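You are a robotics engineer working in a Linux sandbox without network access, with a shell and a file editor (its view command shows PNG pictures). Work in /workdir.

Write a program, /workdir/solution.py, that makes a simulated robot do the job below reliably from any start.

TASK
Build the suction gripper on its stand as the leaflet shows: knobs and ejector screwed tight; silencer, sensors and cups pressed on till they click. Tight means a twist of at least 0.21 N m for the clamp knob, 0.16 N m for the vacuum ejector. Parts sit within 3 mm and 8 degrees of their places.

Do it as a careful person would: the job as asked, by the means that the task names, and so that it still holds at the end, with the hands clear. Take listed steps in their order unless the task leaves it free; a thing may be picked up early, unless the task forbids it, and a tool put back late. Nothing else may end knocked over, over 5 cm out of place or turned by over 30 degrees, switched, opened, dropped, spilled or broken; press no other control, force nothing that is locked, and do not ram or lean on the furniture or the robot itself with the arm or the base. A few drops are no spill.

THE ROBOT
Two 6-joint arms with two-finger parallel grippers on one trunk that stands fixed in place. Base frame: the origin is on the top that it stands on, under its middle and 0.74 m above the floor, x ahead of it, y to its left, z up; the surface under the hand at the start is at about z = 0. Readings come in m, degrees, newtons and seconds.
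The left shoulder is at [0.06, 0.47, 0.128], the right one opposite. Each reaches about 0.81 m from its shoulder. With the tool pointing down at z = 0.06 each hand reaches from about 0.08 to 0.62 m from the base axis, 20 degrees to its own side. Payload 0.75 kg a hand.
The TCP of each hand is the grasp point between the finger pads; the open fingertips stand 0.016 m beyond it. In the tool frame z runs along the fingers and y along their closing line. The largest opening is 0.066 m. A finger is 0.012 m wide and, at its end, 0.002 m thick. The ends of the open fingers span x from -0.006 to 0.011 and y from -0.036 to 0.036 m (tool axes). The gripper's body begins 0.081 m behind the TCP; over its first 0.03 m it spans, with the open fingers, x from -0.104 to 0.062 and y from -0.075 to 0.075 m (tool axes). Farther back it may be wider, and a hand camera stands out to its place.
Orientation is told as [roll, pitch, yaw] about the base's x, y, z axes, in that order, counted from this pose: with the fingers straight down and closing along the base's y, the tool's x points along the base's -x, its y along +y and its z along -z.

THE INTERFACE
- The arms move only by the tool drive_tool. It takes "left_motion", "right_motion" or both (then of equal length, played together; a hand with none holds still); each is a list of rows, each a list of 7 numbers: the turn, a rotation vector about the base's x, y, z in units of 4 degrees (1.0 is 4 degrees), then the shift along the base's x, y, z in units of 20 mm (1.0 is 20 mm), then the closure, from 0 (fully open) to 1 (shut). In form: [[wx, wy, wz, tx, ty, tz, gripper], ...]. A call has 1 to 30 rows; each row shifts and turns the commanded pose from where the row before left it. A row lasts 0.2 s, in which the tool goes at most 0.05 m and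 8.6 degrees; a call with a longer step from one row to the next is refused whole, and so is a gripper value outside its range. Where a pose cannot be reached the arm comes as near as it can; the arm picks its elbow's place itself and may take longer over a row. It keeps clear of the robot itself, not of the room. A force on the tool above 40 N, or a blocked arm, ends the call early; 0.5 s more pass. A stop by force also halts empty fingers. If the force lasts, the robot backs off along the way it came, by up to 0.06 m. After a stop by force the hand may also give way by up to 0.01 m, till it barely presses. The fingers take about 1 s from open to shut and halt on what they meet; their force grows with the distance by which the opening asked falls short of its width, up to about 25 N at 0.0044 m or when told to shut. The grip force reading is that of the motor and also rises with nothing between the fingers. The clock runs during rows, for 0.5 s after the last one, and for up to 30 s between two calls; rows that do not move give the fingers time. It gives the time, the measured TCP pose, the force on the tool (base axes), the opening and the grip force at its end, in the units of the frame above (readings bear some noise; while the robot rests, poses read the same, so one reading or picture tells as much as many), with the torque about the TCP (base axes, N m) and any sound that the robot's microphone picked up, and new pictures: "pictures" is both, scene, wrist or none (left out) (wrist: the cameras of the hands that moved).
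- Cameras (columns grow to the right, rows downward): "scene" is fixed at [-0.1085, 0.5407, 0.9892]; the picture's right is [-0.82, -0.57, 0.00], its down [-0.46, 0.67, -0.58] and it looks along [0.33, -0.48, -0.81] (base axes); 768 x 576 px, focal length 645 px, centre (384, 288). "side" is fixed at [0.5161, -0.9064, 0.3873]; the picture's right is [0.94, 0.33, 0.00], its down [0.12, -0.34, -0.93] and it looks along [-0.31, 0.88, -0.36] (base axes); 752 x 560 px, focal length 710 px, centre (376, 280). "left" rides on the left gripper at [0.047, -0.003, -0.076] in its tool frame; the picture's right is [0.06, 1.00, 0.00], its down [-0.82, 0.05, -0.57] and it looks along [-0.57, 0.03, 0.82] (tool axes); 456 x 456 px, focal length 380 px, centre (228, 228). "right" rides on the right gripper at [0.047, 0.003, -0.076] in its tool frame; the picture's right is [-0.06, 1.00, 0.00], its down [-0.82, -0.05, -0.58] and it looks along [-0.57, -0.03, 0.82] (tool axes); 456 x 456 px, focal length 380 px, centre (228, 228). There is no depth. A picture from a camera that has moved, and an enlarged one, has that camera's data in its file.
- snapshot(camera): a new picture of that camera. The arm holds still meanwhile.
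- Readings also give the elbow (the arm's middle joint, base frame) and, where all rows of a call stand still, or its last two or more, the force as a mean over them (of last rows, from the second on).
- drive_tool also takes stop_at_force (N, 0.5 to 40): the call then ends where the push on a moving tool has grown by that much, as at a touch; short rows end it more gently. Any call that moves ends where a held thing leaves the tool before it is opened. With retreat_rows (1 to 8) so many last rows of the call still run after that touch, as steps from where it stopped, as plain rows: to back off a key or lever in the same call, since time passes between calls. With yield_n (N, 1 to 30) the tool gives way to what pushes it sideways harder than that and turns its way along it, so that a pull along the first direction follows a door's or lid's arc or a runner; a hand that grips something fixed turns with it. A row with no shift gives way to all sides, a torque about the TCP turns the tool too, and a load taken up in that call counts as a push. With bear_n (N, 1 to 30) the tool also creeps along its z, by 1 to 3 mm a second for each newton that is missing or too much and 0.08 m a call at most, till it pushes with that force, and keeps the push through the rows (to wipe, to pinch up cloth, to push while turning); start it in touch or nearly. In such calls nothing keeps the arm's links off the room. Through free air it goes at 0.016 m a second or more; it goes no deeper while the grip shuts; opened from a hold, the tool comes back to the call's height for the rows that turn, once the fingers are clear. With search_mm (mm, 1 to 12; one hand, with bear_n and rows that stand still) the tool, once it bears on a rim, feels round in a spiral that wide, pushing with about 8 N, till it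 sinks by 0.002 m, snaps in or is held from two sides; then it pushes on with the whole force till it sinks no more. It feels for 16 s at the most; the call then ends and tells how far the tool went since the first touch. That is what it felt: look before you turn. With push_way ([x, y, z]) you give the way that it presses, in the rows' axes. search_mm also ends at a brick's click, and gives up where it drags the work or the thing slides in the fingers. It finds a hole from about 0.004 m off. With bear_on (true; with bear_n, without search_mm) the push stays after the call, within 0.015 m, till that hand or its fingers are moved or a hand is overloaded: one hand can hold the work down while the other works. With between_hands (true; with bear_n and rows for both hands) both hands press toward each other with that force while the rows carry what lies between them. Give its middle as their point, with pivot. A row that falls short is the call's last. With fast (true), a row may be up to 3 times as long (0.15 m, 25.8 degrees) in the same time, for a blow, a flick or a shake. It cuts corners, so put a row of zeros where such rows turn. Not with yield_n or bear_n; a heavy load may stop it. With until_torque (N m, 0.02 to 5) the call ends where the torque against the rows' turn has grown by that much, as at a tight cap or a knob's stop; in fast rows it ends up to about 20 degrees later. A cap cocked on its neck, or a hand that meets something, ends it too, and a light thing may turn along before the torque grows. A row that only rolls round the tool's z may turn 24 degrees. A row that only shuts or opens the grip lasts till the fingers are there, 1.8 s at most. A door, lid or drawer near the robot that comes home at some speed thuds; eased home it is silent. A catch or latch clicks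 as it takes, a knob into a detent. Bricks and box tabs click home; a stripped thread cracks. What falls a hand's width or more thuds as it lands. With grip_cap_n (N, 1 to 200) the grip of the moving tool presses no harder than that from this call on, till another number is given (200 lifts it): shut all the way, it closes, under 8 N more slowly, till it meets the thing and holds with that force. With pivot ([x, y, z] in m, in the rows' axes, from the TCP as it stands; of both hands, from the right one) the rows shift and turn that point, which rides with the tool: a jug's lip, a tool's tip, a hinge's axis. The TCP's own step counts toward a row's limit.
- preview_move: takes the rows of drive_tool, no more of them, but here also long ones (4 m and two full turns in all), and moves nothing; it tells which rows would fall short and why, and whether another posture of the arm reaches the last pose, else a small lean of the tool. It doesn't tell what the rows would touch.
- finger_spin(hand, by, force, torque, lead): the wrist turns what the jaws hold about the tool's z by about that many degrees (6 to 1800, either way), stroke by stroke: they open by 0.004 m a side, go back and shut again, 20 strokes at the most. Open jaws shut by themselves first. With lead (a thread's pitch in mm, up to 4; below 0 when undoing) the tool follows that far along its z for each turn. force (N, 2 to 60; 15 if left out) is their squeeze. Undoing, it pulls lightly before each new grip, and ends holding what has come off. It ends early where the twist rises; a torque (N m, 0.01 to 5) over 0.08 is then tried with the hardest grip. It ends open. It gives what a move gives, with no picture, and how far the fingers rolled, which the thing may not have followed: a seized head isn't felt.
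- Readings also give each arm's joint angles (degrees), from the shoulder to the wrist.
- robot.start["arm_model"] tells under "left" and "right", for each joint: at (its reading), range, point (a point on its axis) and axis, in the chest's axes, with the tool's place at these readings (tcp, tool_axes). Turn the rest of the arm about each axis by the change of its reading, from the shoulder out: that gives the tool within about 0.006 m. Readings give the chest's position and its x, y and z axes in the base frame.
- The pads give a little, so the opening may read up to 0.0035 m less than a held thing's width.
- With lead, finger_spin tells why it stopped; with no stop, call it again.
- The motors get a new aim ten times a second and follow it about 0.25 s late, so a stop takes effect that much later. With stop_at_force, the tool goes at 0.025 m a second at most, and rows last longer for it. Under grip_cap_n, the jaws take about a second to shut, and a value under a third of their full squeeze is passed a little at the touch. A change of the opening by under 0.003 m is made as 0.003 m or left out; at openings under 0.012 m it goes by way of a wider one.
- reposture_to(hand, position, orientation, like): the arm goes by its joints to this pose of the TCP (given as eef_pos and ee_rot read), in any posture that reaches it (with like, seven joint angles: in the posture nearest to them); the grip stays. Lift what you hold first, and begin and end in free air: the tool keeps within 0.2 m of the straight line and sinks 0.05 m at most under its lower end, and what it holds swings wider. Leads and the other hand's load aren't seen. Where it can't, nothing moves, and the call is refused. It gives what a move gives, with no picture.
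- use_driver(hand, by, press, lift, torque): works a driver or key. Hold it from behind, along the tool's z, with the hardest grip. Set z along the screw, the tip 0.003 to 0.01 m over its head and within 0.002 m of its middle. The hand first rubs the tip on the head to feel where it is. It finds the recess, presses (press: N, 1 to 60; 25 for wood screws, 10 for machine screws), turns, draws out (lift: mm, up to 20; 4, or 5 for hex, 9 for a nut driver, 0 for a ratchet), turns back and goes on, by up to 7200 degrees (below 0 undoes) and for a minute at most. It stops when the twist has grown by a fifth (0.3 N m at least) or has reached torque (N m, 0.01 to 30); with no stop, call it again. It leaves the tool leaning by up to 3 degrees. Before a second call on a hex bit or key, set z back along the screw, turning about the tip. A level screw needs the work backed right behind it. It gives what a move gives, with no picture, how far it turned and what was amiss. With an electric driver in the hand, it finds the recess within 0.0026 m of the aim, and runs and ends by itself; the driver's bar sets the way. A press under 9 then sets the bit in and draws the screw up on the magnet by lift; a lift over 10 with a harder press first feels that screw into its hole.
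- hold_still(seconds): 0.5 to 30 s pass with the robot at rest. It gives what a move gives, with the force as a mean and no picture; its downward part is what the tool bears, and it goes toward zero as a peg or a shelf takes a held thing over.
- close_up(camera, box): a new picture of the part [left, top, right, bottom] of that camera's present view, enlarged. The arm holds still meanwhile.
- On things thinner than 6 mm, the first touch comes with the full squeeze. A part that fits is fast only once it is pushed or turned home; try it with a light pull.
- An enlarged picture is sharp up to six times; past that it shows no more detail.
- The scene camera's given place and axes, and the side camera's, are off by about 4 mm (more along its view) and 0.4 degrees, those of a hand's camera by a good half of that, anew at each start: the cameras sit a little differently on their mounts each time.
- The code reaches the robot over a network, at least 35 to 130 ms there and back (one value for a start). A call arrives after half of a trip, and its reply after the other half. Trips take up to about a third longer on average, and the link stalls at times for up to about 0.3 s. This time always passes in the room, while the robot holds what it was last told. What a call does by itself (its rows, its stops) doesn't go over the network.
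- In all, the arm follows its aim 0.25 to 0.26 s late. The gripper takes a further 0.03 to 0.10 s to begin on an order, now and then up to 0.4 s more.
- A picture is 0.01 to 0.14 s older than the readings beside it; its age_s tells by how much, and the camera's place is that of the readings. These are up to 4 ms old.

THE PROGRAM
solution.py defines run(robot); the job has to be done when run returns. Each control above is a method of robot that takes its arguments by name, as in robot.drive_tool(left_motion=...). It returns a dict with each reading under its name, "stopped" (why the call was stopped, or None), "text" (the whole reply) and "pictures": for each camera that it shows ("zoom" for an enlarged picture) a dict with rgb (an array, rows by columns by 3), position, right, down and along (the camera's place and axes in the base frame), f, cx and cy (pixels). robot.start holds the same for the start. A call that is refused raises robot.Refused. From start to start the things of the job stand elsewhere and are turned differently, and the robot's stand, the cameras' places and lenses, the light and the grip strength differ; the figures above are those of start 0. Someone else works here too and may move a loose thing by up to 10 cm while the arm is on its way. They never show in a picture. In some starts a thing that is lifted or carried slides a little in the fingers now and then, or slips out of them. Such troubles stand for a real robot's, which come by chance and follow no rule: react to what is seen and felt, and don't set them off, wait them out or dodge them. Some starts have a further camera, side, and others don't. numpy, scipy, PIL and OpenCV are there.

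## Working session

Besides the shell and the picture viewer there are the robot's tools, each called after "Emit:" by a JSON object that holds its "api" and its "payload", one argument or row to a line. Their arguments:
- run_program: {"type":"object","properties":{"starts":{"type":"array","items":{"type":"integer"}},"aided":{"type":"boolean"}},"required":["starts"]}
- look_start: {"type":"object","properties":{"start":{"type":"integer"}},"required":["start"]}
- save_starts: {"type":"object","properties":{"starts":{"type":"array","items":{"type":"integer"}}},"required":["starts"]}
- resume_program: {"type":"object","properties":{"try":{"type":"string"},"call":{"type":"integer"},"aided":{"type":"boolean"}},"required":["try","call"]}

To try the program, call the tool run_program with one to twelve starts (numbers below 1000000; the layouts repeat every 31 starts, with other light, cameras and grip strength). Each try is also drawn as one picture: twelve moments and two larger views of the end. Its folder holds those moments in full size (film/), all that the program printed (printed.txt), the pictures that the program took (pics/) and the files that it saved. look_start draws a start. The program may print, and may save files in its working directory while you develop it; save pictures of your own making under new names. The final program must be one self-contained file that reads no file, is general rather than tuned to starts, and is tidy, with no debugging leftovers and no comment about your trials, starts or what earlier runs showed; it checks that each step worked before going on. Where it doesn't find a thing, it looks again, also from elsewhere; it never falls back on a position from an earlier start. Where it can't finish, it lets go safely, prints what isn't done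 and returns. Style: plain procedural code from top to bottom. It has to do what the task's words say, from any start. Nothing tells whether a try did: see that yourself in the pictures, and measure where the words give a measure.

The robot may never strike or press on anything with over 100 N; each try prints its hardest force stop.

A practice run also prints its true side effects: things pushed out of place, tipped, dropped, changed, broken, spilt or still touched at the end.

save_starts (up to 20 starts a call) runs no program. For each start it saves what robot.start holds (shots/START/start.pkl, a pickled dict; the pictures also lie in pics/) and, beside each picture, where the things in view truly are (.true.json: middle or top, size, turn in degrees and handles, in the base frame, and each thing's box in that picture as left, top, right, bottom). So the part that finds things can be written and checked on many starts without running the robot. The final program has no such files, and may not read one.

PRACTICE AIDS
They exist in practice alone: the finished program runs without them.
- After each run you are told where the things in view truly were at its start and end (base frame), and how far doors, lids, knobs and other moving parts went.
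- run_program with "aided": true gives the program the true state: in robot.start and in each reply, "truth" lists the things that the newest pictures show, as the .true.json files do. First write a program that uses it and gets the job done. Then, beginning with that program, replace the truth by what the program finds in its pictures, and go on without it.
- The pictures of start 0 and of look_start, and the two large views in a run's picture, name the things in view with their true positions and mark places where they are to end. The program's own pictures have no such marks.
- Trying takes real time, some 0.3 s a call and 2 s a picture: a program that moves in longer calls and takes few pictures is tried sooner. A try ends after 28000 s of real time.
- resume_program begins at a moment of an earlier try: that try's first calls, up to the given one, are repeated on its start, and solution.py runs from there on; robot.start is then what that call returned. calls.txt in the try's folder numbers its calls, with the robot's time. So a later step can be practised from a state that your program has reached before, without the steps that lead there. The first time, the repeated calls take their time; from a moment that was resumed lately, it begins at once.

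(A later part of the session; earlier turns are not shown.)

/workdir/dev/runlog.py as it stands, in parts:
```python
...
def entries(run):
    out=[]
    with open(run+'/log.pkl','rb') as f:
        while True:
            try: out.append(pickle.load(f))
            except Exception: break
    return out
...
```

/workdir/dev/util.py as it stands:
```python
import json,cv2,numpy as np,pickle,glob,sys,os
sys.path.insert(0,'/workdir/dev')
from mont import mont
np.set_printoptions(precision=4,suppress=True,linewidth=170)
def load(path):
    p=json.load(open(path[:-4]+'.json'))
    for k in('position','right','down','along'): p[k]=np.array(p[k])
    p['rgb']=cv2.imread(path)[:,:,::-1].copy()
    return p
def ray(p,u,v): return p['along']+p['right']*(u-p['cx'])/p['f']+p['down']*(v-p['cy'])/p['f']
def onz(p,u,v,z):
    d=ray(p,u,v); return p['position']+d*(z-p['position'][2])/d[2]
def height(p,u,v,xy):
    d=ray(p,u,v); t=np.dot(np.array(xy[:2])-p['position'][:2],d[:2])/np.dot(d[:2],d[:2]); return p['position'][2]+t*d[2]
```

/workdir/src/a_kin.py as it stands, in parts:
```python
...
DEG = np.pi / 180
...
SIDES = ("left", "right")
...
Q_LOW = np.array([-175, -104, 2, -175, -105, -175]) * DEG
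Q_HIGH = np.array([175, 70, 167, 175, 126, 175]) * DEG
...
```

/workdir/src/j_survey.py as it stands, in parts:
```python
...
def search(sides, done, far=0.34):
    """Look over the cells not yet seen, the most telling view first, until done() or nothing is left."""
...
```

```bash
cd /workdir/dev && cat > an27.py <<'E'
from runlog import *
import re
big=[]
for r in sorted(glob.glob('/workdir/runs/0[12]*_*')):
    try: E=entries(r)
    except Exception: continue
    for e in E:
        if e[0]!='call' or 'left_joint angles' not in e[4]: continue
        t=e[4]['text']
        for s in SIDES:
            if s+'_motion' in e[3]:
                q=e[4][s+'_joint angles']
                if "meet the robot" in t: print(r[-12:],e[1],s,q,e[4][s+'_eef_pos'],re.search(r"short by[^)]*",t).group(0))
                elif q[3]>149.5: big.append((q[3],r[-12:],e[1],q,e[4][s+'_eef_pos']))
big.sort(reverse=True)
print(len(big))
for b in big[:25]: print(b)
print(Q_LOW/DEG,Q_HIGH/DEG)
E
python3 an27.py | cut -c1-170
```

```text
s/012_start3 109 left [41.3, -27.7, 0.0, 148.3, 2.3, 62.2, -64.6] [0.1771, 0.3576, 0.0696] short by 0.007 m and 0.0 degrees
s/012_start3 110 left [41.3, -25.0, 0.0, 151.3, 2.3, 55.8, -64.6] [0.1771, 0.358, 0.0479] short by 0.004 m and 0.0 degrees
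s/012_start3 111 left [41.3, -25.0, 0.0, 151.4, 2.4, 55.8, -64.6] [0.177, 0.3581, 0.0478] short by 0.004 m and 0.0 degrees
s/012_start3 112 left [41.3, -25.0, 0.0, 151.4, 2.4, 55.8, -64.6] [0.1769, 0.3582, 0.0477] short by 0.005 m and 0.0 degrees
s/012_start3 113 left [41.3, -25.0, 0.0, 151.4, 2.4, 55.8, -64.6] [0.1768, 0.3583, 0.0475] short by 0.003 m and 0.0 degrees
s/012_start3 114 left [41.3, -25.0, 0.0, 151.4, 2.4, 55.7, -64.6] [0.1764, 0.3586, 0.0473] short by 0.004 m and 0.0 degrees
s/012_start3 115 left [41.3, -25.0, 0.0, 151.5, 2.4, 55.7, -64.6] [0.1763, 0.3587, 0.0472] short by 0.004 m and 0.0 degrees
s/012_start3 116 left [41.3, -25.0, 0.0, 151.5, 2.4, 55.7, -64.6] [0.1763, 0.3588, 0.0471] short by 0.004 m and 0.0 degrees
s/012_start3 117 left [41.3, -25.0, 0.0, 151.5, 2.4, 55.7, -64.6] [0.1762, 0.3588, 0.047] short by 0.004 m and 0.0 degrees
s/012_start3 123 left [41.3, -28.8, 0.0, 148.9, 2.4, 61.6, -64.5] [0.1762, 0.3581, 0.0694] short by 0.004 m and 0.0 degrees
s/012_start3 124 left [41.6, -24.9, 0.0, 151.5, 2.4, 55.2, -64.2] [0.1769, 0.3571, 0.0468] short by 0.003 m and 0.0 degrees
s/012_start3 125 left [41.6, -24.9, 0.0, 151.5, 2.4, 55.2, -64.2] [0.1767, 0.3572, 0.0466] short by 0.004 m and 0.0 degrees
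s/012_start3 126 left [41.6, -24.9, 0.0, 151.5, 2.4, 55.2, -64.2] [0.1766, 0.3573, 0.0465] short by 0.004 m and 0.0 degrees
s/012_start3 127 left [41.6, -24.9, 0.0, 151.6, 2.4, 55.2, -64.2] [0.1765, 0.3574, 0.0464] short by 0.003 m and 0.0 degrees
s/012_start3 128 left [41.6, -24.9, 0.0, 151.6, 2.4, 55.2, -64.2] [0.1764, 0.3575, 0.0463] short by 0.004 m and 0.0 degrees
s/012_start3 129 left [41.6, -24.9, 0.0, 151.6, 2.4, 55.1, -64.2] [0.1764, 0.3573, 0.0461] short by 0.004 m and 0.0 degrees
s/012_start3 130 left [41.6, -24.9, 0.0, 151.6, 2.4, 55.1, -64.2] [0.1763, 0.3574, 0.046] short by 0.004 m and 0.0 degrees
s/012_start3 131 left [41.6, -24.9, 0.0, 151.7, 2.4, 55.1, -64.2] [0.1762, 0.3575, 0.0459] short by 0.003 m and 0.0 degrees
s/012_start3 137 left [41.4, -28.5, 0.0, 148.9, 2.2, 61.5, -64.4] [0.1765, 0.3581, 0.0689] short by 0.003 m and 0.0 degrees
s/012_start3 138 left [41.4, -25.2, 0.0, 151.5, 2.4, 55.5, -64.7] [0.1769, 0.3576, 0.0477] short by 0.004 m and 0.0 degrees
s/012_start3 139 left [41.4, -24.9, 0.0, 151.5, 2.4, 55.3, -64.7] [0.1772, 0.3576, 0.047] short by 0.004 m and 0.0 degrees
s/012_start3 140 left [41.4, -24.9, 0.0, 151.5, 2.4, 55.3, -64.7] [0.1771, 0.3577, 0.0469] short by 0.004 m and 0.0 degrees
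s/012_start3 141 left [41.4, -24.9, 0.0, 151.5, 2.4, 55.2, -64.7] [0.177, 0.3578, 0.0468] short by 0.004 m and 0.0 degrees
s/012_start3 142 left [41.4, -24.9, 0.0, 151.6, 2.4, 55.2, -64.7] [0.1769, 0.3578, 0.0467] short by 0.004 m and 0.0 degrees
s/012_start3 143 left [41.4, -24.9, 0.0, 151.6, 2.4, 55.2, -64.7] [0.1768, 0.3579, 0.0466] short by 0.003 m and 0.0 degrees
s/012_start3 144 left [41.4, -24.8, 0.0, 151.6, 2.4, 55.2, -64.7] [0.1767, 0.358, 0.0465] short by 0.004 m and 0.0 degrees
s/012_start3 145 left [41.4, -24.8, 0.0, 151.6, 2.4, 55.2, -64.7] [0.1767, 0.3578, 0.0461] short by 0.004 m and 0.0 degrees
s/012_start3 151 left [41.1, -28.7, 0.0, 148.7, 2.5, 62.0, -64.7] [0.1765, 0.3579, 0.0704] short by 0.006 m and 0.0 degrees
s/012_start3 152 left [41.4, -25.5, 0.0, 151.2, 2.5, 56.3, -64.6] [0.1762, 0.3577, 0.05] short by 0.003 m and 0.0 degrees
s/012_start3 153 left [41.4, -25.5, 0.0, 151.2, 2.5, 56.3, -64.6] [0.1761, 0.3578, 0.0498] short by 0.004 m and 0.0 degrees
s/012_start3 154 left [41.4, -25.5, 0.0, 151.2, 2.5, 56.3, -64.6] [0.176, 0.3579, 0.0496] short by 0.005 m and 0.0 degrees
s/012_start3 155 left [41.7, -25.4, 0.0, 151.6, 2.2, 55.3, -63.5] [0.1764, 0.3575, 0.0478] short by 0.004 m and 0.0 degrees
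s/012_start3 156 left [41.7, -25.4, 0.0, 151.7, 2.2, 55.3, -63.5] [0.1763, 0.3576, 0.0476] short by 0.003 m and 0.0 degrees
s/012_start3 157 left [41.7, -25.4, 0.0, 151.7, 2.2, 55.3, -63.5] [0.1762, 0.3577, 0.0475] short by 0.003 m and 0.0 degrees
s/012_start3 158 left [41.7, -25.4, 0.0, 151.7, 2.2, 55.3, -63.5] [0.1761, 0.3578, 0.0474] short by 0.004 m and 0.0 degrees
s/012_start3 159 left [42.1, -25.0, 0.0, 151.7, 2.2, 54.9, -63.2] [0.176, 0.3567, 0.0459] short by 0.003 m and 0.0 degrees
s/012_start3 165 left [41.6, -28.5, 0.0, 148.8, 2.3, 61.6, -64.4] [0.1761, 0.3578, 0.0689] short by 0.004 m and 0.0 degrees
s/012_start3 166 left [41.3, -24.7, 0.0, 151.7, 2.4, 54.7, -64.6] [0.1779, 0.3575, 0.0458] short by 0.004 m and 0.0 degrees
s/012_start3 167 left [41.3, -24.7, 0.0, 151.7, 2.4, 54.7, -64.6] [0.1778, 0.3576, 0.0457] short by 0.004 m and 0.0 degrees
s/012_start3 168 left [41.3, -24.7, 0.0, 151.7, 2.4, 54.7, -64.6] [0.1777, 0.3577, 0.0456] short by 0.004 m and 0.0 degrees
s/012_start3 169 left [41.3, -24.7, 0.0, 151.8, 2.4, 54.7, -64.6] [0.1776, 0.3578, 0.0454] short by 0.004 m and 0.0 degrees
s/012_start3 170 left [41.3, -24.7, 0.0, 151.8, 2.4, 54.7, -64.6] [0.1775, 0.3579, 0.0453] short by 0.004 m and 0.0 degrees
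s/012_start3 171 left [41.3, -24.7, 0.0, 151.8, 2.4, 54.7, -64.6] [0.1772, 0.3579, 0.0449] short by 0.004 m and 0.0 degrees
s/012_start3 172 left [41.3, -24.7, 0.0, 151.8, 2.4, 54.7, -64.6] [0.1771, 0.3579, 0.0448] short by 0.004 m and 0.0 degrees
s/012_start3 173 left [41.3, -24.7, 0.0, 151.9, 2.4, 54.6, -64.6] [0.177, 0.358, 0.0447] short by 0.004 m and 0.0 degrees
s/012_start3 179 left [41.4, -28.5, 0.0, 148.8, 2.2, 61.5, -64.2] [0.177, 0.3578, 0.0693] short by 0.004 m and 0.0 degrees
s/012_start3 180 left [41.4, -25.2, 0.0, 151.3, 2.4, 55.6, -64.6] [0.1774, 0.3575, 0.0483] short by 0.004 m and 0.0 degrees
s/012_start3 181 left [41.4, -25.2, 0.0, 151.5, 2.4, 55.4, -64.6] [0.1771, 0.3577, 0.0479] short by 0.005 m and 0.0 degrees
s/012_start3 182 left [41.4, -25.2, 0.0, 151.5, 2.4, 55.4, -64.6] [0.177, 0.3578, 0.0477] short by 0.005 m and 0.0 degrees
s/012_start3 183 left [41.4, -25.2, 0.0, 151.5, 2.4, 55.4, -64.6] [0.1769, 0.3579, 0.0476] short by 0.004 m and 0.0 degrees
s/012_start3 184 left [41.4, -25.2, 0.0, 151.6, 2.4, 55.4, -64.6] [0.1767, 0.358, 0.0475] short by 0.003 m and 0.0 degrees
s/012_start3 185 left [41.3, -25.1, 0.0, 151.6, 2.4, 55.4, -64.6] [0.1767, 0.3581, 0.0471] short by 0.004 m and 0.0 degrees
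s/012_start3 186 left [41.3, -25.1, 0.0, 151.6, 2.4, 55.4, -64.6] [0.1766, 0.3582, 0.047] short by 0.003 m and 0.0 degrees
s/012_start3 187 left [41.3, -25.1, 0.0, 151.6, 2.4, 55.4, -64.7] [0.1766, 0.3583, 0.0469] short by 0.004 m and 0.0 degrees
s/012_start3 193 left [41.0, -28.7, 0.0, 148.8, 2.5, 61.7, -64.6] [0.1767, 0.3583, 0.0699] short by 0.005 m and 0.0 degrees
s/012_start3 194 left [41.0, -24.6, 0.0, 151.6, 2.5, 54.8, -65.0] [0.178, 0.3581, 0.0455] short by 0.003 m and 0.0 degrees
s/012_start3 195 left [41.0, -24.5, 0.0, 151.7, 2.5, 54.8, -65.0] [0.1778, 0.3583, 0.0452] short by 0.003 m and 0.0 degrees
s/012_start3 196 left [41.0, -24.5, 0.0, 151.7, 2.6, 54.8, -65.0] [0.1777, 0.3583, 0.0451] short by 0.004 m and 0.0 degrees
s/012_start3 197 left [40.9, -24.5, 0.0, 151.7, 2.6, 54.8, -65.0] [0.1776, 0.3584, 0.045] short by 0.004 m and 0.0 degrees
s/012_start3 198 left [40.9, -24.5, 0.0, 151.7, 2.6, 54.8, -65.0] [0.1775, 0.3585, 0.0449] short by 0.004 m and 0.0 degrees
s/012_start3 199 left [40.9, -24.5, 0.0, 151.7, 2.6, 54.8, -65.0] [0.1775, 0.3585, 0.0448] short by 0.003 m and 0.0 degrees
s/012_start3 200 left [40.9, -24.5, 0.0, 151.8, 2.6, 54.8, -65.0] [0.1774, 0.3586, 0.0447] short by 0.004 m and 0.0 degrees
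s/012_start3 201 left [40.9, -24.5, 0.0, 151.8, 2.6, 54.8, -65.0] [0.1773, 0.3586, 0.0447] short by 0.004 m and 0.0 degrees
s/012_start3 207 left [40.7, -28.2, 0.0, 148.9, 2.6, 61.2, -65.1] [0.1781, 0.3578, 0.0681] short by 0.012 m and 0.0 degrees
s/012_start3 208 left [41.8, -25.1, 0.0, 151.3, 2.4, 55.6, -64.0] [0.1762, 0.3568, 0.048] short by 0.003 m and 0.0 degrees
s/012_start3 209 left [41.8, -25.1, 0.0, 151.4, 2.4, 55.6, -64.0] [0.1761, 0.3569, 0.0479] short by 0.004 m and 0.0 degrees
s/012_start3 210 left [41.8, -25.1, 0.0, 151.4, 2.4, 55.6, -64.1] [0.176, 0.357, 0.0477] short by 0.005 m and 0.0 degrees
s/012_start3 211 left [41.8, -24.6, 0.0, 151.6, 2.5, 55.0, -64.1] [0.1765, 0.3566, 0.0459] short by 0.004 m and 0.0 degrees
s/012_start3 212 left [41.8, -24.6, 0.0, 151.6, 2.5, 54.8, -64.1] [0.1764, 0.3566, 0.0456] short by 0.004 m and 0.0 degrees
s/012_start3 213 left [41.8, -24.6, 0.0, 151.7, 2.5, 54.8, -64.1] [0.1763, 0.3567, 0.0455] short by 0.004 m and 0.0 degrees
s/012_start3 214 left [41.8, -24.6, 0.0, 151.7, 2.5, 54.8, -64.1] [0.1762, 0.3569, 0.0454] short by 0.005 m and 0.0 degrees
s/012_start3 215 left [41.8, -24.6, 0.0, 151.7, 2.5, 54.8, -64.1] [0.1761, 0.3568, 0.0451] short by 0.003 m and 0.0 degrees
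s/012_start3 221 left [41.5, -28.6, 0.0, 148.7, 2.3, 61.6, -64.6] [0.1767, 0.3571, 0.0699] short by 0.003 m and 0.0 degrees
s/012_start3 222 left [41.2, -24.8, 0.0, 151.6, 2.4, 54.9, -64.7] [0.1776, 0.3575, 0.046] short by 0.004 m and 0.0 degrees
s/012_start3 223 left [41.2, -24.8, 0.0, 151.6, 2.4, 54.9, -64.7] [0.1775, 0.3576, 0.0459] short by 0.004 m and 0.0 degrees
s/012_start3 224 left [41.2, -24.8, 0.0, 151.6, 2.4, 54.9, -64.7] [0.1774, 0.3577, 0.0458] short by 0.004 m and 0.0 degrees
s/012_start3 225 left [41.2, -24.8, 0.0, 151.7, 2.4, 54.9, -64.7] [0.1773, 0.3578, 0.0456] short by 0.004 m and 0.0 degrees
s/012_start3 226 left [41.2, -24.8, 0.0, 151.7, 2.4, 54.9, -64.7] [0.1771, 0.3579, 0.0455] short by 0.004 m and 0.0 degrees
s/012_start3 227 left [41.2, -24.8, 0.0, 151.7, 2.4, 54.9, -64.7] [0.1773, 0.358, 0.0456] short by 0.004 m and 0.0 degrees
s/012_start3 228 left [41.2, -24.8, 0.0, 151.7, 2.4, 54.9, -64.7] [0.1772, 0.3581, 0.0455] short by 0.004 m and 0.0 degrees
s/012_start3 229 left [41.2, -24.6, 0.0, 151.8, 2.4, 54.7, -64.7] [0.1772, 0.3584, 0.0447] short by 0.004 m and 0.0 degrees
s/012_start3 235 left [41.3, -28.5, 0.0, 148.9, 2.5, 61.4, -64.4] [0.1766, 0.3572, 0.0691] short by 0.012 m and 0.0 degrees
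s/012_start3 236 left [41.4, -24.7, 0.0, 151.5, 2.2, 54.9, -64.2] [0.1781, 0.3578, 0.0459] short by 0.004 m and 0.0 degrees
s/012_start3 237 left [41.4, -24.7, 0.0, 151.6, 2.2, 54.9, -64.2] [0.178, 0.3579, 0.0457] short by 0.004 m and 0.0 degrees
s/012_start3 238 left [41.4, -24.7, 0.0, 151.6, 2.2, 54.9, -64.2] [0.1779, 0.358, 0.0456] short by 0.004 m and 0.0 degrees
s/012_start3 239 left [41.4, -24.4, 0.0, 151.6, 2.2, 54.6, -64.3] [0.178, 0.3578, 0.0449] short by 0.004 m and 0.0 degrees
s/012_start3 240 left [41.4, -24.4, 0.0, 151.6, 2.1, 54.6, -64.3] [0.1779, 0.3579, 0.0447] short by 0.003 m and 0.0 degrees
s/012_start3 241 left [41.4, -24.4, 0.0, 151.7, 2.1, 54.6, -64.3] [0.1778, 0.358, 0.0446] short by 0.004 m and 0.0 degrees
s/012_start3 242 left [41.4, -24.4, 0.0, 151.7, 2.1, 54.6, -64.3] [0.1777, 0.3582, 0.0445] short by 0.004 m and 0.0 degrees
s/012_start3 243 left [41.4, -24.4, 0.0, 151.7, 2.1, 54.6, -64.3] [0.1777, 0.3581, 0.0444] short by 0.004 m and 0.0 degrees
s/012_start3 249 left [41.5, -28.5, 0.0, 148.8, 2.6, 61.6, -64.7] [0.1762, 0.3569, 0.0695] short by 0.004 m and 0.0 degrees
s/012_start3 250 left [41.2, -25.0, 0.0, 151.4, 2.2, 55.4, -64.5] [0.178, 0.3581, 0.0475] short by 0.004 m and 0.0 degrees
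s/012_start3 251 left [41.2, -25.0, 0.0, 151.4, 2.2, 55.3, -64.5] [0.1779, 0.3582, 0.0473] short by 0.004 m and 0.0 degrees
s/012_start3 252 left [41.2, -25.0, 0.0, 151.5, 2.2, 55.3, -64.5] [0.1778, 0.3583, 0.0472] short by 0.005 m and 0.0 degrees
s/012_start3 253 left [41.2, -24.9, 0.0, 151.5, 2.2, 55.3, -64.5] [0.1777, 0.3585, 0.0471] short by 0.004 m and 0.0 degrees
s/012_start3 254 left [41.2, -24.9, 0.0, 151.5, 2.2, 55.3, -64.5] [0.1776, 0.3586, 0.047] short by 0.003 m and 0.0 degrees
s/012_start3 255 left [41.2, -24.9, 0.0, 151.5, 2.2, 55.3, -64.5] [0.1776, 0.3585, 0.0468] short by 0.004 m and 0.0 degrees
s/012_start3 256 left [41.2, -24.9, 0.0, 151.6, 2.2, 55.3, -64.5] [0.1775, 0.3586, 0.0467] short by 0.004 m and 0.0 degrees
s/012_start3 257 left [41.2, -24.9, 0.0, 151.6, 2.2, 55.3, -64.5] [0.1774, 0.3587, 0.0466] short by 0.003 m and 0.0 degrees
s/012_start3 263 left [41.3, -28.5, 0.0, 148.9, 2.3, 61.4, -64.6] [0.177, 0.3576, 0.0688] short by 0.004 m and 0.0 degrees
s/012_start3 264 left [41.4, -25.5, 0.0, 151.2, 2.3, 56.2, -64.1] [0.1769, 0.358, 0.05] short by 0.005 m and 0.0 degrees
s/012_start3 265 left [41.4, -25.5, 0.0, 151.3, 2.3, 56.2, -64.1] [0.1767, 0.3582, 0.0498] short by 0.004 m and 0.0 degrees
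s/012_start3 266 left [41.4, -25.5, 0.0, 151.3, 2.3, 56.2, -64.1] [0.1766, 0.3583, 0.0497] short by 0.005 m and 0.0 degrees
s/012_start3 267 left [41.4, -25.5, 0.0, 151.3, 2.3, 56.2, -64.1] [0.1764, 0.3584, 0.0496] short by 0.004 m and 0.0 degrees
s/012_start3 268 left [41.4, -25.4, 0.0, 151.4, 2.3, 55.8, -64.1] [0.1768, 0.3579, 0.0487] short by 0.004 m and 0.0 degrees
s/012_start3 269 left [41.4, -25.3, 0.0, 151.4, 2.3, 55.8, -64.1] [0.1766, 0.3581, 0.0485] short by 0.004 m and 0.0 degrees
s/012_start3 270 left [41.4, -25.3, 0.0, 151.4, 2.3, 55.8, -64.1] [0.1765, 0.3582, 0.0484] short by 0.003 m and 0.0 degrees
s/012_start3 271 left [41.4, -25.3, 0.0, 151.5, 2.3, 55.8, -64.1] [0.1764, 0.3583, 0.0482] short by 0.004 m and 0.0 degrees
s/012_start3 277 left [40.9, -29.1, 0.0, 148.8, 2.7, 62.1, -65.1] [0.1758, 0.3584, 0.071] short by 0.007 m and 0.0 degrees
s/012_start3 278 left [41.7, -25.8, 0.0, 151.3, 2.4, 56.3, -64.3] [0.1755, 0.3578, 0.0501] short by 0.004 m and 0.0 degrees
s/012_start3 279 left [41.7, -25.8, 0.0, 151.4, 2.4, 56.2, -64.3] [0.1754, 0.3579, 0.05] short by 0.004 m and 0.0 degrees
s/012_start3 280 left [41.7, -25.8, 0.0, 151.4, 2.4, 56.2, -64.3] [0.1753, 0.358, 0.0498] short by 0.006 m and 0.0 degrees
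s/012_start3 281 left [41.7, -25.6, 0.0, 151.4, 2.3, 55.9, -64.3] [0.1761, 0.3574, 0.049] short by 0.004 m and 0.0 degrees
s/012_start3 282 left [41.7, -25.6, 0.0, 151.5, 2.3, 55.9, -64.3] [0.1759, 0.3576, 0.0488] short by 0.003 m and 0.0 degrees
s/012_start3 283 left [41.7, -25.6, 0.0, 151.5, 2.3, 55.9, -64.3] [0.1758, 0.3577, 0.0487] short by 0.004 m and 0.0 degrees
s/012_start3 284 left [41.7, -25.6, 0.0, 151.5, 2.3, 55.9, -64.3] [0.1756, 0.3578, 0.0485] short by 0.004 m and 0.0 degrees
s/012_start3 285 left [41.7, -25.6, 0.0, 151.6, 2.3, 55.9, -64.3] [0.1755, 0.358, 0.0486] short by 0.004 m and 0.0 degrees
s/012_start3 291 left [41.4, -29.0, 0.0, 148.8, 2.2, 61.9, -64.2] [0.1761, 0.3584, 0.0705] short by 0.005 m and 0.0 degrees
s/012_start3 292 left [41.2, -24.3, 0.0, 151.5, 2.3, 54.7, -64.6] [0.1784, 0.3574, 0.0451] short by 0.003 m and 0.0 degrees
s/012_start3 293 left [41.2, -24.3, 0.0, 151.5, 2.3, 54.7, -64.6] [0.1783, 0.3575, 0.045] short by 0.003 m and 0.0 degrees
s/012_start3 294 left [41.2, -24.3, 0.0, 151.6, 2.3, 54.7, -64.6] [0.1782, 0.3576, 0.0449] short by 0.004 m and 0.0 degrees
s/012_start3 295 left [41.2, -24.3, 0.0, 151.6, 2.3, 54.7, -64.6] [0.1781, 0.3577, 0.0448] short by 0.003 m and 0.0 degrees
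< truncated lines 123-155 >
...05 m and 0.0 degrees
s/012_start3 350 left [41.1, -25.0, 0.0, 151.4, 2.3, 55.5, -64.9] [0.1778, 0.3584, 0.0474] short by 0.004 m and 0.0 degrees
s/012_start3 351 left [41.1, -24.9, 0.0, 151.4, 2.3, 55.5, -64.9] [0.1776, 0.3586, 0.047] short by 0.004 m and 0.0 degrees
s/012_start3 352 left [41.1, -24.9, 0.0, 151.4, 2.3, 55.5, -64.9] [0.1776, 0.3586, 0.0471] short by 0.004 m and 0.0 degrees
s/012_start3 353 left [41.1, -24.9, 0.0, 151.5, 2.3, 55.5, -64.9] [0.1775, 0.3586, 0.047] short by 0.004 m and 0.0 degrees
s/012_start3 354 left [41.1, -24.9, 0.0, 151.5, 2.3, 55.5, -64.9] [0.1774, 0.3587, 0.0469] short by 0.004 m and 0.0 degrees
s/012_start3 355 left [41.1, -24.9, 0.0, 151.5, 2.4, 55.5, -64.9] [0.1774, 0.3587, 0.0468] short by 0.004 m and 0.0 degrees
s/012_start3 361 left [41.2, -29.0, 0.0, 148.9, 2.4, 61.5, -64.2] [0.1768, 0.358, 0.0702] short by 0.004 m and 0.0 degrees
s/012_start3 362 left [41.5, -25.0, 0.0, 151.7, 2.4, 54.6, -64.1] [0.1775, 0.3569, 0.0461] short by 0.003 m and 0.0 degrees
s/012_start3 363 left [41.5, -25.0, 0.0, 151.8, 2.4, 54.6, -64.1] [0.1773, 0.357, 0.0459] short by 0.003 m and 0.0 degrees
s/012_start3 364 left [41.5, -25.0, 0.0, 151.8, 2.4, 54.6, -64.1] [0.1772, 0.3571, 0.0458] short by 0.004 m and 0.0 degrees
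s/012_start3 365 left [41.5, -25.0, 0.0, 151.8, 2.4, 54.6, -64.1] [0.1771, 0.3572, 0.0457] short by 0.004 m and 0.0 degrees
s/012_start3 366 left [41.5, -25.0, 0.0, 151.8, 2.4, 54.6, -64.1] [0.177, 0.3572, 0.0456] short by 0.004 m and 0.0 degrees
s/012_start3 367 left [41.5, -25.0, 0.0, 151.9, 2.4, 54.6, -64.1] [0.1768, 0.3572, 0.0454] short by 0.004 m and 0.0 degrees
s/012_start3 368 left [41.5, -24.9, 0.0, 151.9, 2.4, 54.6, -64.1] [0.1767, 0.3573, 0.0453] short by 0.004 m and 0.0 degrees
s/012_start3 369 left [41.5, -24.9, 0.0, 151.9, 2.4, 54.6, -64.1] [0.1766, 0.3574, 0.0452] short by 0.003 m and 0.0 degrees
s/012_start3 375 left [41.3, -28.9, 0.0, 148.8, 2.4, 62.0, -64.5] [0.1761, 0.3582, 0.0705] short by 0.005 m and 0.0 degrees
s/012_start3 376 left [41.0, -24.5, 0.0, 151.6, 2.6, 54.7, -65.2] [0.178, 0.3577, 0.0452] short by 0.003 m and 0.0 degrees
s/012_start3 377 left [41.0, -24.5, 0.0, 151.6, 2.6, 54.7, -65.2] [0.1779, 0.3578, 0.0451] short by 0.003 m and 0.0 degrees
s/012_start3 378 left [41.0, -24.5, 0.0, 151.7, 2.6, 54.7, -65.2] [0.1777, 0.3579, 0.045] short by 0.003 m and 0.0 degrees
s/012_start3 379 left [41.0, -24.5, 0.0, 151.7, 2.6, 54.7, -65.2] [0.1776, 0.358, 0.0448] short by 0.004 m and 0.0 degrees
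s/012_start3 380 left [41.0, -24.5, 0.0, 151.7, 2.6, 54.7, -65.2] [0.1775, 0.3581, 0.0447] short by 0.004 m and 0.0 degrees
s/012_start3 381 left [41.0, -24.5, 0.0, 151.7, 2.6, 54.7, -65.2] [0.1775, 0.3581, 0.0447] short by 0.004 m and 0.0 degrees
s/012_start3 382 left [40.9, -24.5, 0.0, 151.8, 2.6, 54.7, -65.2] [0.1774, 0.3582, 0.0446] short by 0.003 m and 0.0 degrees
s/012_start3 383 left [40.9, -24.5, 0.0, 151.8, 2.6, 54.7, -65.2] [0.1773, 0.3583, 0.0445] short by 0.004 m and 0.0 degrees
s/012_start3 389 left [41.2, -28.2, 0.0, 148.9, 2.5, 61.2, -64.3] [0.1769, 0.3574, 0.0678] short by 0.004 m and 0.0 degrees
s/012_start3 390 left [41.5, -25.2, 0.0, 151.7, 2.3, 55.0, -64.0] [0.1772, 0.3576, 0.0471] short by 0.004 m and 0.0 degrees
s/012_start3 391 left [41.5, -25.2, 0.0, 151.7, 2.3, 55.0, -64.0] [0.177, 0.3577, 0.0469] short by 0.004 m and 0.0 degrees
s/012_start3 392 left [41.5, -25.2, 0.0, 151.7, 2.3, 55.0, -64.0] [0.1769, 0.3578, 0.0468] short by 0.004 m and 0.0 degrees
s/012_start3 393 left [41.5, -25.2, 0.0, 151.7, 2.2, 55.0, -64.0] [0.1768, 0.3579, 0.0467] short by 0.004 m and 0.0 degrees
s/012_start3 394 left [41.5, -25.2, 0.0, 151.8, 2.2, 55.0, -64.0] [0.1767, 0.358, 0.0466] short by 0.004 m and 0.0 degrees
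s/012_start3 395 left [41.5, -25.2, 0.0, 151.8, 2.2, 55.0, -64.0] [0.1766, 0.358, 0.0462] short by 0.004 m and 0.0 degrees
s/012_start3 396 left [41.5, -25.1, 0.0, 151.8, 2.2, 54.9, -64.0] [0.1765, 0.3581, 0.0461] short by 0.004 m and 0.0 degrees
s/012_start3 397 left [41.5, -24.7, 0.0, 151.8, 2.2, 54.5, -64.0] [0.1772, 0.3577, 0.0449] short by 0.004 m and 0.0 degrees
s/012_start3 403 left [41.4, -28.7, 0.0, 149.0, 2.3, 61.4, -64.4] [0.1762, 0.3578, 0.069] short by 0.004 m and 0.0 degrees
s/012_start3 404 left [40.9, -24.8, 0.0, 151.4, 2.4, 55.2, -64.9] [0.1788, 0.3581, 0.0469] short by 0.003 m and 0.0 degrees
s/012_start3 405 left [40.9, -24.8, 0.0, 151.4, 2.4, 55.2, -64.9] [0.1786, 0.3582, 0.0467] short by 0.004 m and 0.0 degrees
s/012_start3 406 left [40.9, -24.8, 0.0, 151.5, 2.4, 55.2, -64.9] [0.1785, 0.3582, 0.0466] short by 0.004 m and 0.0 degrees
s/012_start3 407 left [40.9, -24.8, 0.0, 151.5, 2.4, 55.1, -64.9] [0.1784, 0.3584, 0.0465] short by 0.003 m and 0.0 degrees
s/012_start3 408 left [40.9, -24.8, 0.0, 151.5, 2.4, 55.1, -64.9] [0.1781, 0.3587, 0.0462] short by 0.004 m and 0.0 degrees
s/012_start3 409 left [40.9, -24.7, 0.0, 151.5, 2.4, 55.1, -64.9] [0.178, 0.3587, 0.0461] short by 0.004 m and 0.0 degrees
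s/012_start3 410 left [40.9, -24.7, 0.0, 151.6, 2.4, 55.1, -64.9] [0.1779, 0.3588, 0.046] short by 0.004 m and 0.0 degrees
s/012_start3 411 left [40.9, -24.7, 0.0, 151.6, 2.4, 55.1, -64.9] [0.1778, 0.3589, 0.0459] short by 0.003 m and 0.0 degrees
s/012_start3 417 left [40.8, -29.0, 0.0, 148.8, 2.4, 61.9, -64.8] [0.1767, 0.3594, 0.0703] short by 0.006 m and 0.0 degrees
s/012_start3 418 left [41.0, -23.8, 0.0, 151.4, 2.6, 54.4, -65.0] [0.1793, 0.3563, 0.0443] short by 0.003 m and 0.0 degrees
s/012_start3 419 left [41.0, -23.8, 0.0, 151.4, 2.6, 54.4, -65.0] [0.1791, 0.3564, 0.0442] short by 0.004 m and 0.0 degrees
s/012_start3 420 left [41.0, -23.8, 0.0, 151.4, 2.6, 54.3, -65.0] [0.179, 0.3564, 0.0441] short by 0.005 m and 0.0 degrees
s/012_start3 421 left [41.0, -23.8, 0.0, 151.4, 2.6, 54.3, -65.0] [0.1789, 0.3565, 0.0439] short by 0.004 m and 0.0 degrees
s/012_start3 422 left [41.0, -23.8, 0.0, 151.5, 2.6, 54.3, -65.0] [0.1788, 0.3566, 0.0438] short by 0.004 m and 0.0 degrees
s/012_start3 423 left [41.0, -23.8, 0.0, 151.5, 2.6, 54.3, -65.0] [0.1789, 0.3566, 0.0437] short by 0.004 m and 0.0 degrees
s/012_start3 424 left [41.0, -23.8, 0.0, 151.5, 2.6, 54.3, -64.9] [0.1788, 0.3567, 0.0436] short by 0.003 m and 0.0 degrees
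s/012_start3 425 left [41.0, -23.8, 0.0, 151.6, 2.6, 54.2, -65.0] [0.1788, 0.3567, 0.0434] short by 0.004 m and 0.0 degrees
s/012_start3 431 left [41.6, -28.5, 0.0, 148.9, 2.3, 61.4, -64.4] [0.1765, 0.3572, 0.069] short by 0.004 m and 0.0 degrees
s/012_start3 432 left [41.6, -26.2, 0.0, 151.2, 2.3, 56.6, -64.4] [0.1758, 0.3582, 0.0518] short by 0.003 m and 0.0 degrees
s/012_start3 433 left [41.6, -25.6, 0.0, 151.5, 2.3, 55.7, -64.4] [0.1764, 0.3577, 0.049] short by 0.005 m and 0.0 degrees
s/012_start3 434 left [41.6, -25.6, 0.0, 151.6, 2.3, 55.7, -64.4] [0.1762, 0.3578, 0.0488] short by 0.005 m and 0.0 degrees
s/012_start3 435 left [41.6, -25.6, 0.0, 151.6, 2.4, 55.6, -64.4] [0.1761, 0.3579, 0.0487] short by 0.004 m and 0.0 degrees
s/012_start3 436 left [41.6, -25.5, 0.0, 151.6, 2.4, 55.6, -64.4] [0.176, 0.358, 0.0485] short by 0.003 m and 0.0 degrees
s/012_start3 437 left [41.6, -25.5, 0.0, 151.6, 2.4, 55.6, -64.4] [0.1761, 0.358, 0.0482] short by 0.004 m and 0.0 degrees
s/012_start3 438 left [41.6, -25.5, 0.0, 151.7, 2.4, 55.6, -64.4] [0.176, 0.3581, 0.0481] short by 0.004 m and 0.0 degrees
s/012_start3 439 left [41.6, -25.5, 0.0, 151.7, 2.4, 55.6, -64.4] [0.1759, 0.3582, 0.048] short by 0.004 m and 0.0 degrees
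/016_start24 41 left [71.2, -26.4, 0.0, 151.8, -0.3, 54.7, 56.6] [0.1138, 0.315, 0.0496] short by 0.01 m and 0.0 degrees
s/016_start4 451 right [92.4, 54.6, 0.0, 58.5, -66.7, 70.1, -73.3] [0.2078, 0.1251, 0.0407] short by 0.01 m and 0.0 degrees
s/016_start4 453 right [92.4, 54.5, 0.0, 58.7, -66.7, 70.1, -73.3] [0.2078, 0.1246, 0.0408] short by 0.012 m and 0.0 degrees
s/016_start4 455 right [92.4, 54.4, 0.0, 58.7, -66.7, 70.2, -73.3] [0.2075, 0.1242, 0.0411] short by 0.012 m and 0.0 degrees
s/016_start4 457 right [92.4, 54.3, 0.0, 58.8, -66.7, 70.2, -73.3] [0.2074, 0.1241, 0.0415] short by 0.011 m and 0.0 degrees
s/016_start4 459 right [92.4, 54.3, 0.0, 58.8, -66.7, 70.2, -73.3] [0.2071, 0.1243, 0.0419] short by 0.012 m and 0.0 degrees
s/016_start4 461 right [92.5, 54.2, 0.0, 58.9, -66.6, 70.2, -73.3] [0.207, 0.1242, 0.0422] short by 0.012 m and 0.0 degrees
s/016_start4 463 right [92.5, 54.2, 0.0, 58.9, -66.6, 70.2, -73.3] [0.207, 0.1239, 0.0426] short by 0.011 m and 0.0 degrees
s/016_start4 465 right [92.5, 54.1, 0.0, 58.9, -66.5, 70.2, -73.5] [0.2067, 0.1237, 0.0425] short by 0.011 m and 0.0 degrees
s/016_start4 467 right [92.5, 54.1, 0.0, 58.9, -66.4, 70.2, -73.5] [0.2066, 0.1238, 0.043] short by 0.012 m and 0.0 degrees
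/020_start34 112 left [41.1, -27.9, 0.0, 148.1, 2.1, 63.0, -64.4] [0.1769, 0.3594, 0.0713] short by 0.009 m and 0.0 degrees
/020_start34 114 left [39.6, -30.3, 0.0, 148.5, 2.0, 63.8, 114.5] [0.1776, 0.3648, 0.076] short by 0.013 m and 1.0 degrees
/020_start43 388 right [10.4, -28.4, 0.0, 149.6, -0.5, 59.9, -97.0] [0.2201, -0.4423, 0.0653] short by 0.011 m and 0.0 degrees
/020_start43 391 right [11.8, -29.1, 0.0, 149.4, -1.1, 60.4, 84.9] [0.2197, -0.4399, 0.068] short by 0.012 m and 0.0 degrees
/020_start43 399 right [-18.3, -7.5, 0.0, 148.4, 25.5, 62.4, -142.9] [0.2203, -0.4426, 0.0278] short by 0.004 m and 0.0 degrees
/020_start48 134 left [-31.3, -6.5, 0.0, 142.7, 15.9, 71.0, 20.9] [0.2128, 0.5021, 0.0439] short by 0.01 m and 0.0 degrees
/020_start48 138 left [-31.0, -9.8, 0.0, 141.5, 15.5, 75.1, -158.3] [0.2116, 0.5009, 0.0611] short by 0.012 m and 0.0 degrees
/020_start48 141 left [-30.8, -7.1, 0.0, 142.8, 16.0, 71.0, 20.9] [0.2128, 0.5007, 0.0449] short by 0.011 m and 0.0 degrees
/020_start48 144 left [-31.2, -10.3, 0.0, 141.4, 15.3, 75.6, -158.2] [0.2112, 0.5019, 0.0638] short by 0.012 m and 0.0 degrees
/020_start48 157 left [-45.9, 4.8, 0.0, 136.3, 17.6, 81.8, 13.6] [0.2031, 0.532, 0.048] short by 0.011 m and 0.0 degrees
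/020_start55 82 left [71.2, -25.2, 0.0, 151.9, -0.4, 53.4, 56.6] [0.1151, 0.3128, 0.0456] short by 0.004 m and 0.0 degrees
/021_start75 48 left [-0.9, -26.7, 0.0, 151.3, -3.5, 55.4, 86.3] [0.2253, 0.4826, 0.053] short by 0.011 m and 0.0 degrees
/021_start75 50 left [0.5, -27.3, 0.0, 151.5, -2.8, 55.4, -93.0] [0.225, 0.4766, 0.0535] short by 0.011 m and 0.0 degrees
/021_start75 52 left [-23.4, -25.2, 0.0, 148.7, 12.5, 62.0, 55.7] [0.2217, 0.4986, 0.064] short by 0.004 m and 0.0 degrees
/021_start75 55 left [21.8, -23.2, 0.0, 150.4, -18.6, 59.0, -63.5] [0.2283, 0.4617, 0.0542] short by 0.012 m and 0.0 degrees
/021_start75 57 left [20.3, -23.4, 0.0, 150.5, -19.4, 59.2, 116.2] [0.2283, 0.4687, 0.0549] short by 0.012 m and 0.0 degrees
/021_start75 60 left [-22.1, -26.1, 0.0, 148.6, 12.5, 63.0, -122.9] [0.2202, 0.4934, 0.0669] short by 0.007 m and 1.0 degrees
023_start110 102 left [-30.1, -5.3, 0.0, 144.6, 16.8, 67.9, 20.3] [0.2099, 0.495, 0.0321] short by 0.005 m and 0.0 degrees
023_start110 109 left [-30.4, -6.2, 0.0, 144.5, 16.5, 68.4, 20.6] [0.2097, 0.4965, 0.0352] short by 0.003 m and 0.0 degrees
023_start110 114 left [-30.5, -9.1, 0.0, 143.6, 16.0, 71.6, -158.6] [0.209, 0.4973, 0.0494] short by 0.007 m and 0.0 degrees
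023_start110 959 right [49.2, -30.6, 0.0, 156.5, 0.7, 54.2, 5.5] [0.151, -0.3616, 0.041] short by 0.004 m and 0.0 degrees
024_start127 128 left [41.4, -24.6, 0.0, 151.0, 2.4, 56.3, -64.1] [0.1764, 0.3579, 0.0481] short by 0.007 m and 0.0 degrees
024_start127 132 left [39.0, -28.1, 0.0, 150.5, 2.2, 59.8, 113.5] [0.1777, 0.3662, 0.0603] short by 0.007 m and 0.0 degrees
024_start151 121 left [81.1, -33.2, 0.0, 150.7, 0.9, 65.2, 79.7] [0.0792, 0.329, 0.0736] short by 0.009 m and 0.0 degrees
024_start151 125 left [84.0, -33.8, 0.0, 150.2, 0.8, 66.8, -97.6] [0.0723, 0.3301, 0.0778] short by 0.012 m and 0.0 degrees
024_start151 129 left [81.3, -33.4, 0.0, 150.4, 0.8, 65.9, 80.2] [0.0789, 0.3295, 0.0755] short by 0.012 m and 0.0 degrees
024_start151 133 left [83.9, -34.2, 0.0, 150.2, 0.7, 66.9, -97.5] [0.0725, 0.3304, 0.0786] short by 0.013 m and 0.0 degrees
024_start151 137 left [81.4, -32.8, 0.0, 150.6, 0.7, 65.1, 80.0] [0.0796, 0.3289, 0.073] short by 0.01 m and 0.0 degrees
024_start151 141 left [84.2, -34.2, 0.0, 150.2, 0.6, 66.9, -97.3] [0.0723, 0.3303, 0.0787] short by 0.013 m and 0.0 degrees
308
(165.7, '024_start139', 790, [25.9, -20.0, 0.0, 165.7, 89.9, 45.5, -134.4], [0.1788, 0.2539, 0.0667])
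(163.5, '024_start148', 960, [57.9, -18.0, 0.0, 163.5, -118.4, 25.9, 140.0], [0.2684, 0.2819, 0.0603])
(162.9, '/021_start67', 24, [22.2, -62.4, 0.0, 162.9, -3.2, 47.5, 13.8], [0.2137, -0.4162, 0.0962])
(162.8, '024_start127', 852, [-26.1, -2.9, 0.0, 162.8, 111.9, 52.2, -157.7], [0.3443, -0.4462, 0.0544])
(162.8, '024_start127', 850, [-26.1, -2.9, 0.0, 162.8, 111.8, 52.1, -157.3], [0.3443, -0.4462, 0.0542])
(162.7, '024_start129', 26, [25.9, -61.5, 0.0, 162.7, -7.2, 47.9, 21.6], [0.2138, -0.4161, 0.095])
(162.5, '/020_start39', 453, [21.7, -36.6, 0.0, 162.5, -50.0, 36.2, 73.9], [0.2778, -0.4804, 0.0731])
(162.4, '/020_start36', 33, [25.4, -59.3, 0.0, 162.4, -6.7, 45.9, 20.7], [0.2189, -0.4132, 0.0945])
(161.7, 's/018_start8', 139, [23.3, -35.6, 0.0, 161.7, -51.5, 38.1, 78.5], [0.2802, -0.4799, 0.0753])
(161.5, '024_start139', 789, [43.7, -0.5, 0.0, 161.5, 123.3, 41.5, -158.1], [0.1802, 0.2021, 0.0269])
(161.5, '024_start139', 788, [43.7, -0.6, 0.0, 161.5, 123.1, 41.3, -157.8], [0.1801, 0.2023, 0.0269])
(161.5, '024_start139', 787, [44.4, -2.2, 0.0, 161.5, 122.4, 39.9, -156.0], [0.1792, 0.2018, 0.031])
(161.3, '024_start154', 499, [117.3, -33.2, 0.0, 161.3, -47.9, 41.4, 93.2], [0.0623, -0.2607, 0.0645])
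(161.3, '024_start154', 497, [117.4, -33.5, 0.0, 161.3, -48.0, 41.6, 93.5], [0.0625, -0.2606, 0.0658])
(161.0, '024_start154', 504, [106.3, -11.8, 0.0, 161.0, -78.9, 27.2, 122.3], [0.0825, -0.2275, 0.0147])
(161.0, '024_start154', 503, [107.4, -13.1, 0.0, 161.0, -76.6, 27.9, 120.8], [0.0795, -0.228, 0.0184])
(160.9, '024_start154', 505, [106.2, -11.6, 0.0, 160.9, -78.9, 27.1, 122.3], [0.0825, -0.2275, 0.014])
(160.9, '024_start139', 786, [45.0, -4.3, 0.0, 160.9, 119.4, 38.2, -151.9], [0.1778, 0.1998, 0.0368])
(160.8, '024_start154', 506, [106.2, -11.6, 0.0, 160.8, -78.2, 27.1, 121.6], [0.0824, -0.2273, 0.0141])
(160.7, '024_start154', 502, [109.3, -17.2, 0.0, 160.7, -67.3, 30.0, 112.2], [0.0748, -0.2333, 0.029])
(160.6, '024_start154', 501, [109.6, -17.2, 0.0, 160.6, -67.7, 30.1, 112.7], [0.0739, -0.2323, 0.0297])
(160.6, '024_start154', 500, [111.0, -17.6, 0.0, 160.6, -65.1, 31.5, 110.8], [0.0713, -0.2359, 0.0301])
(160.6, '/020_start39', 455, [20.1, -17.3, 0.0, 160.6, -72.7, 32.6, 107.2], [0.3037, -0.4901, 0.0378])
(160.5, '024_start154', 508, [106.2, -11.6, 0.0, 160.5, -77.6, 26.8, 121.1], [0.0808, -0.2256, 0.0145])
(160.5, '024_start154', 507, [106.2, -11.5, 0.0, 160.5, -78.0, 26.8, 121.6], [0.081, -0.2257, 0.0141])
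[-175. -104.    2. -175. -105. -175.] [175.  70. 167. 175. 126. 175.]
```

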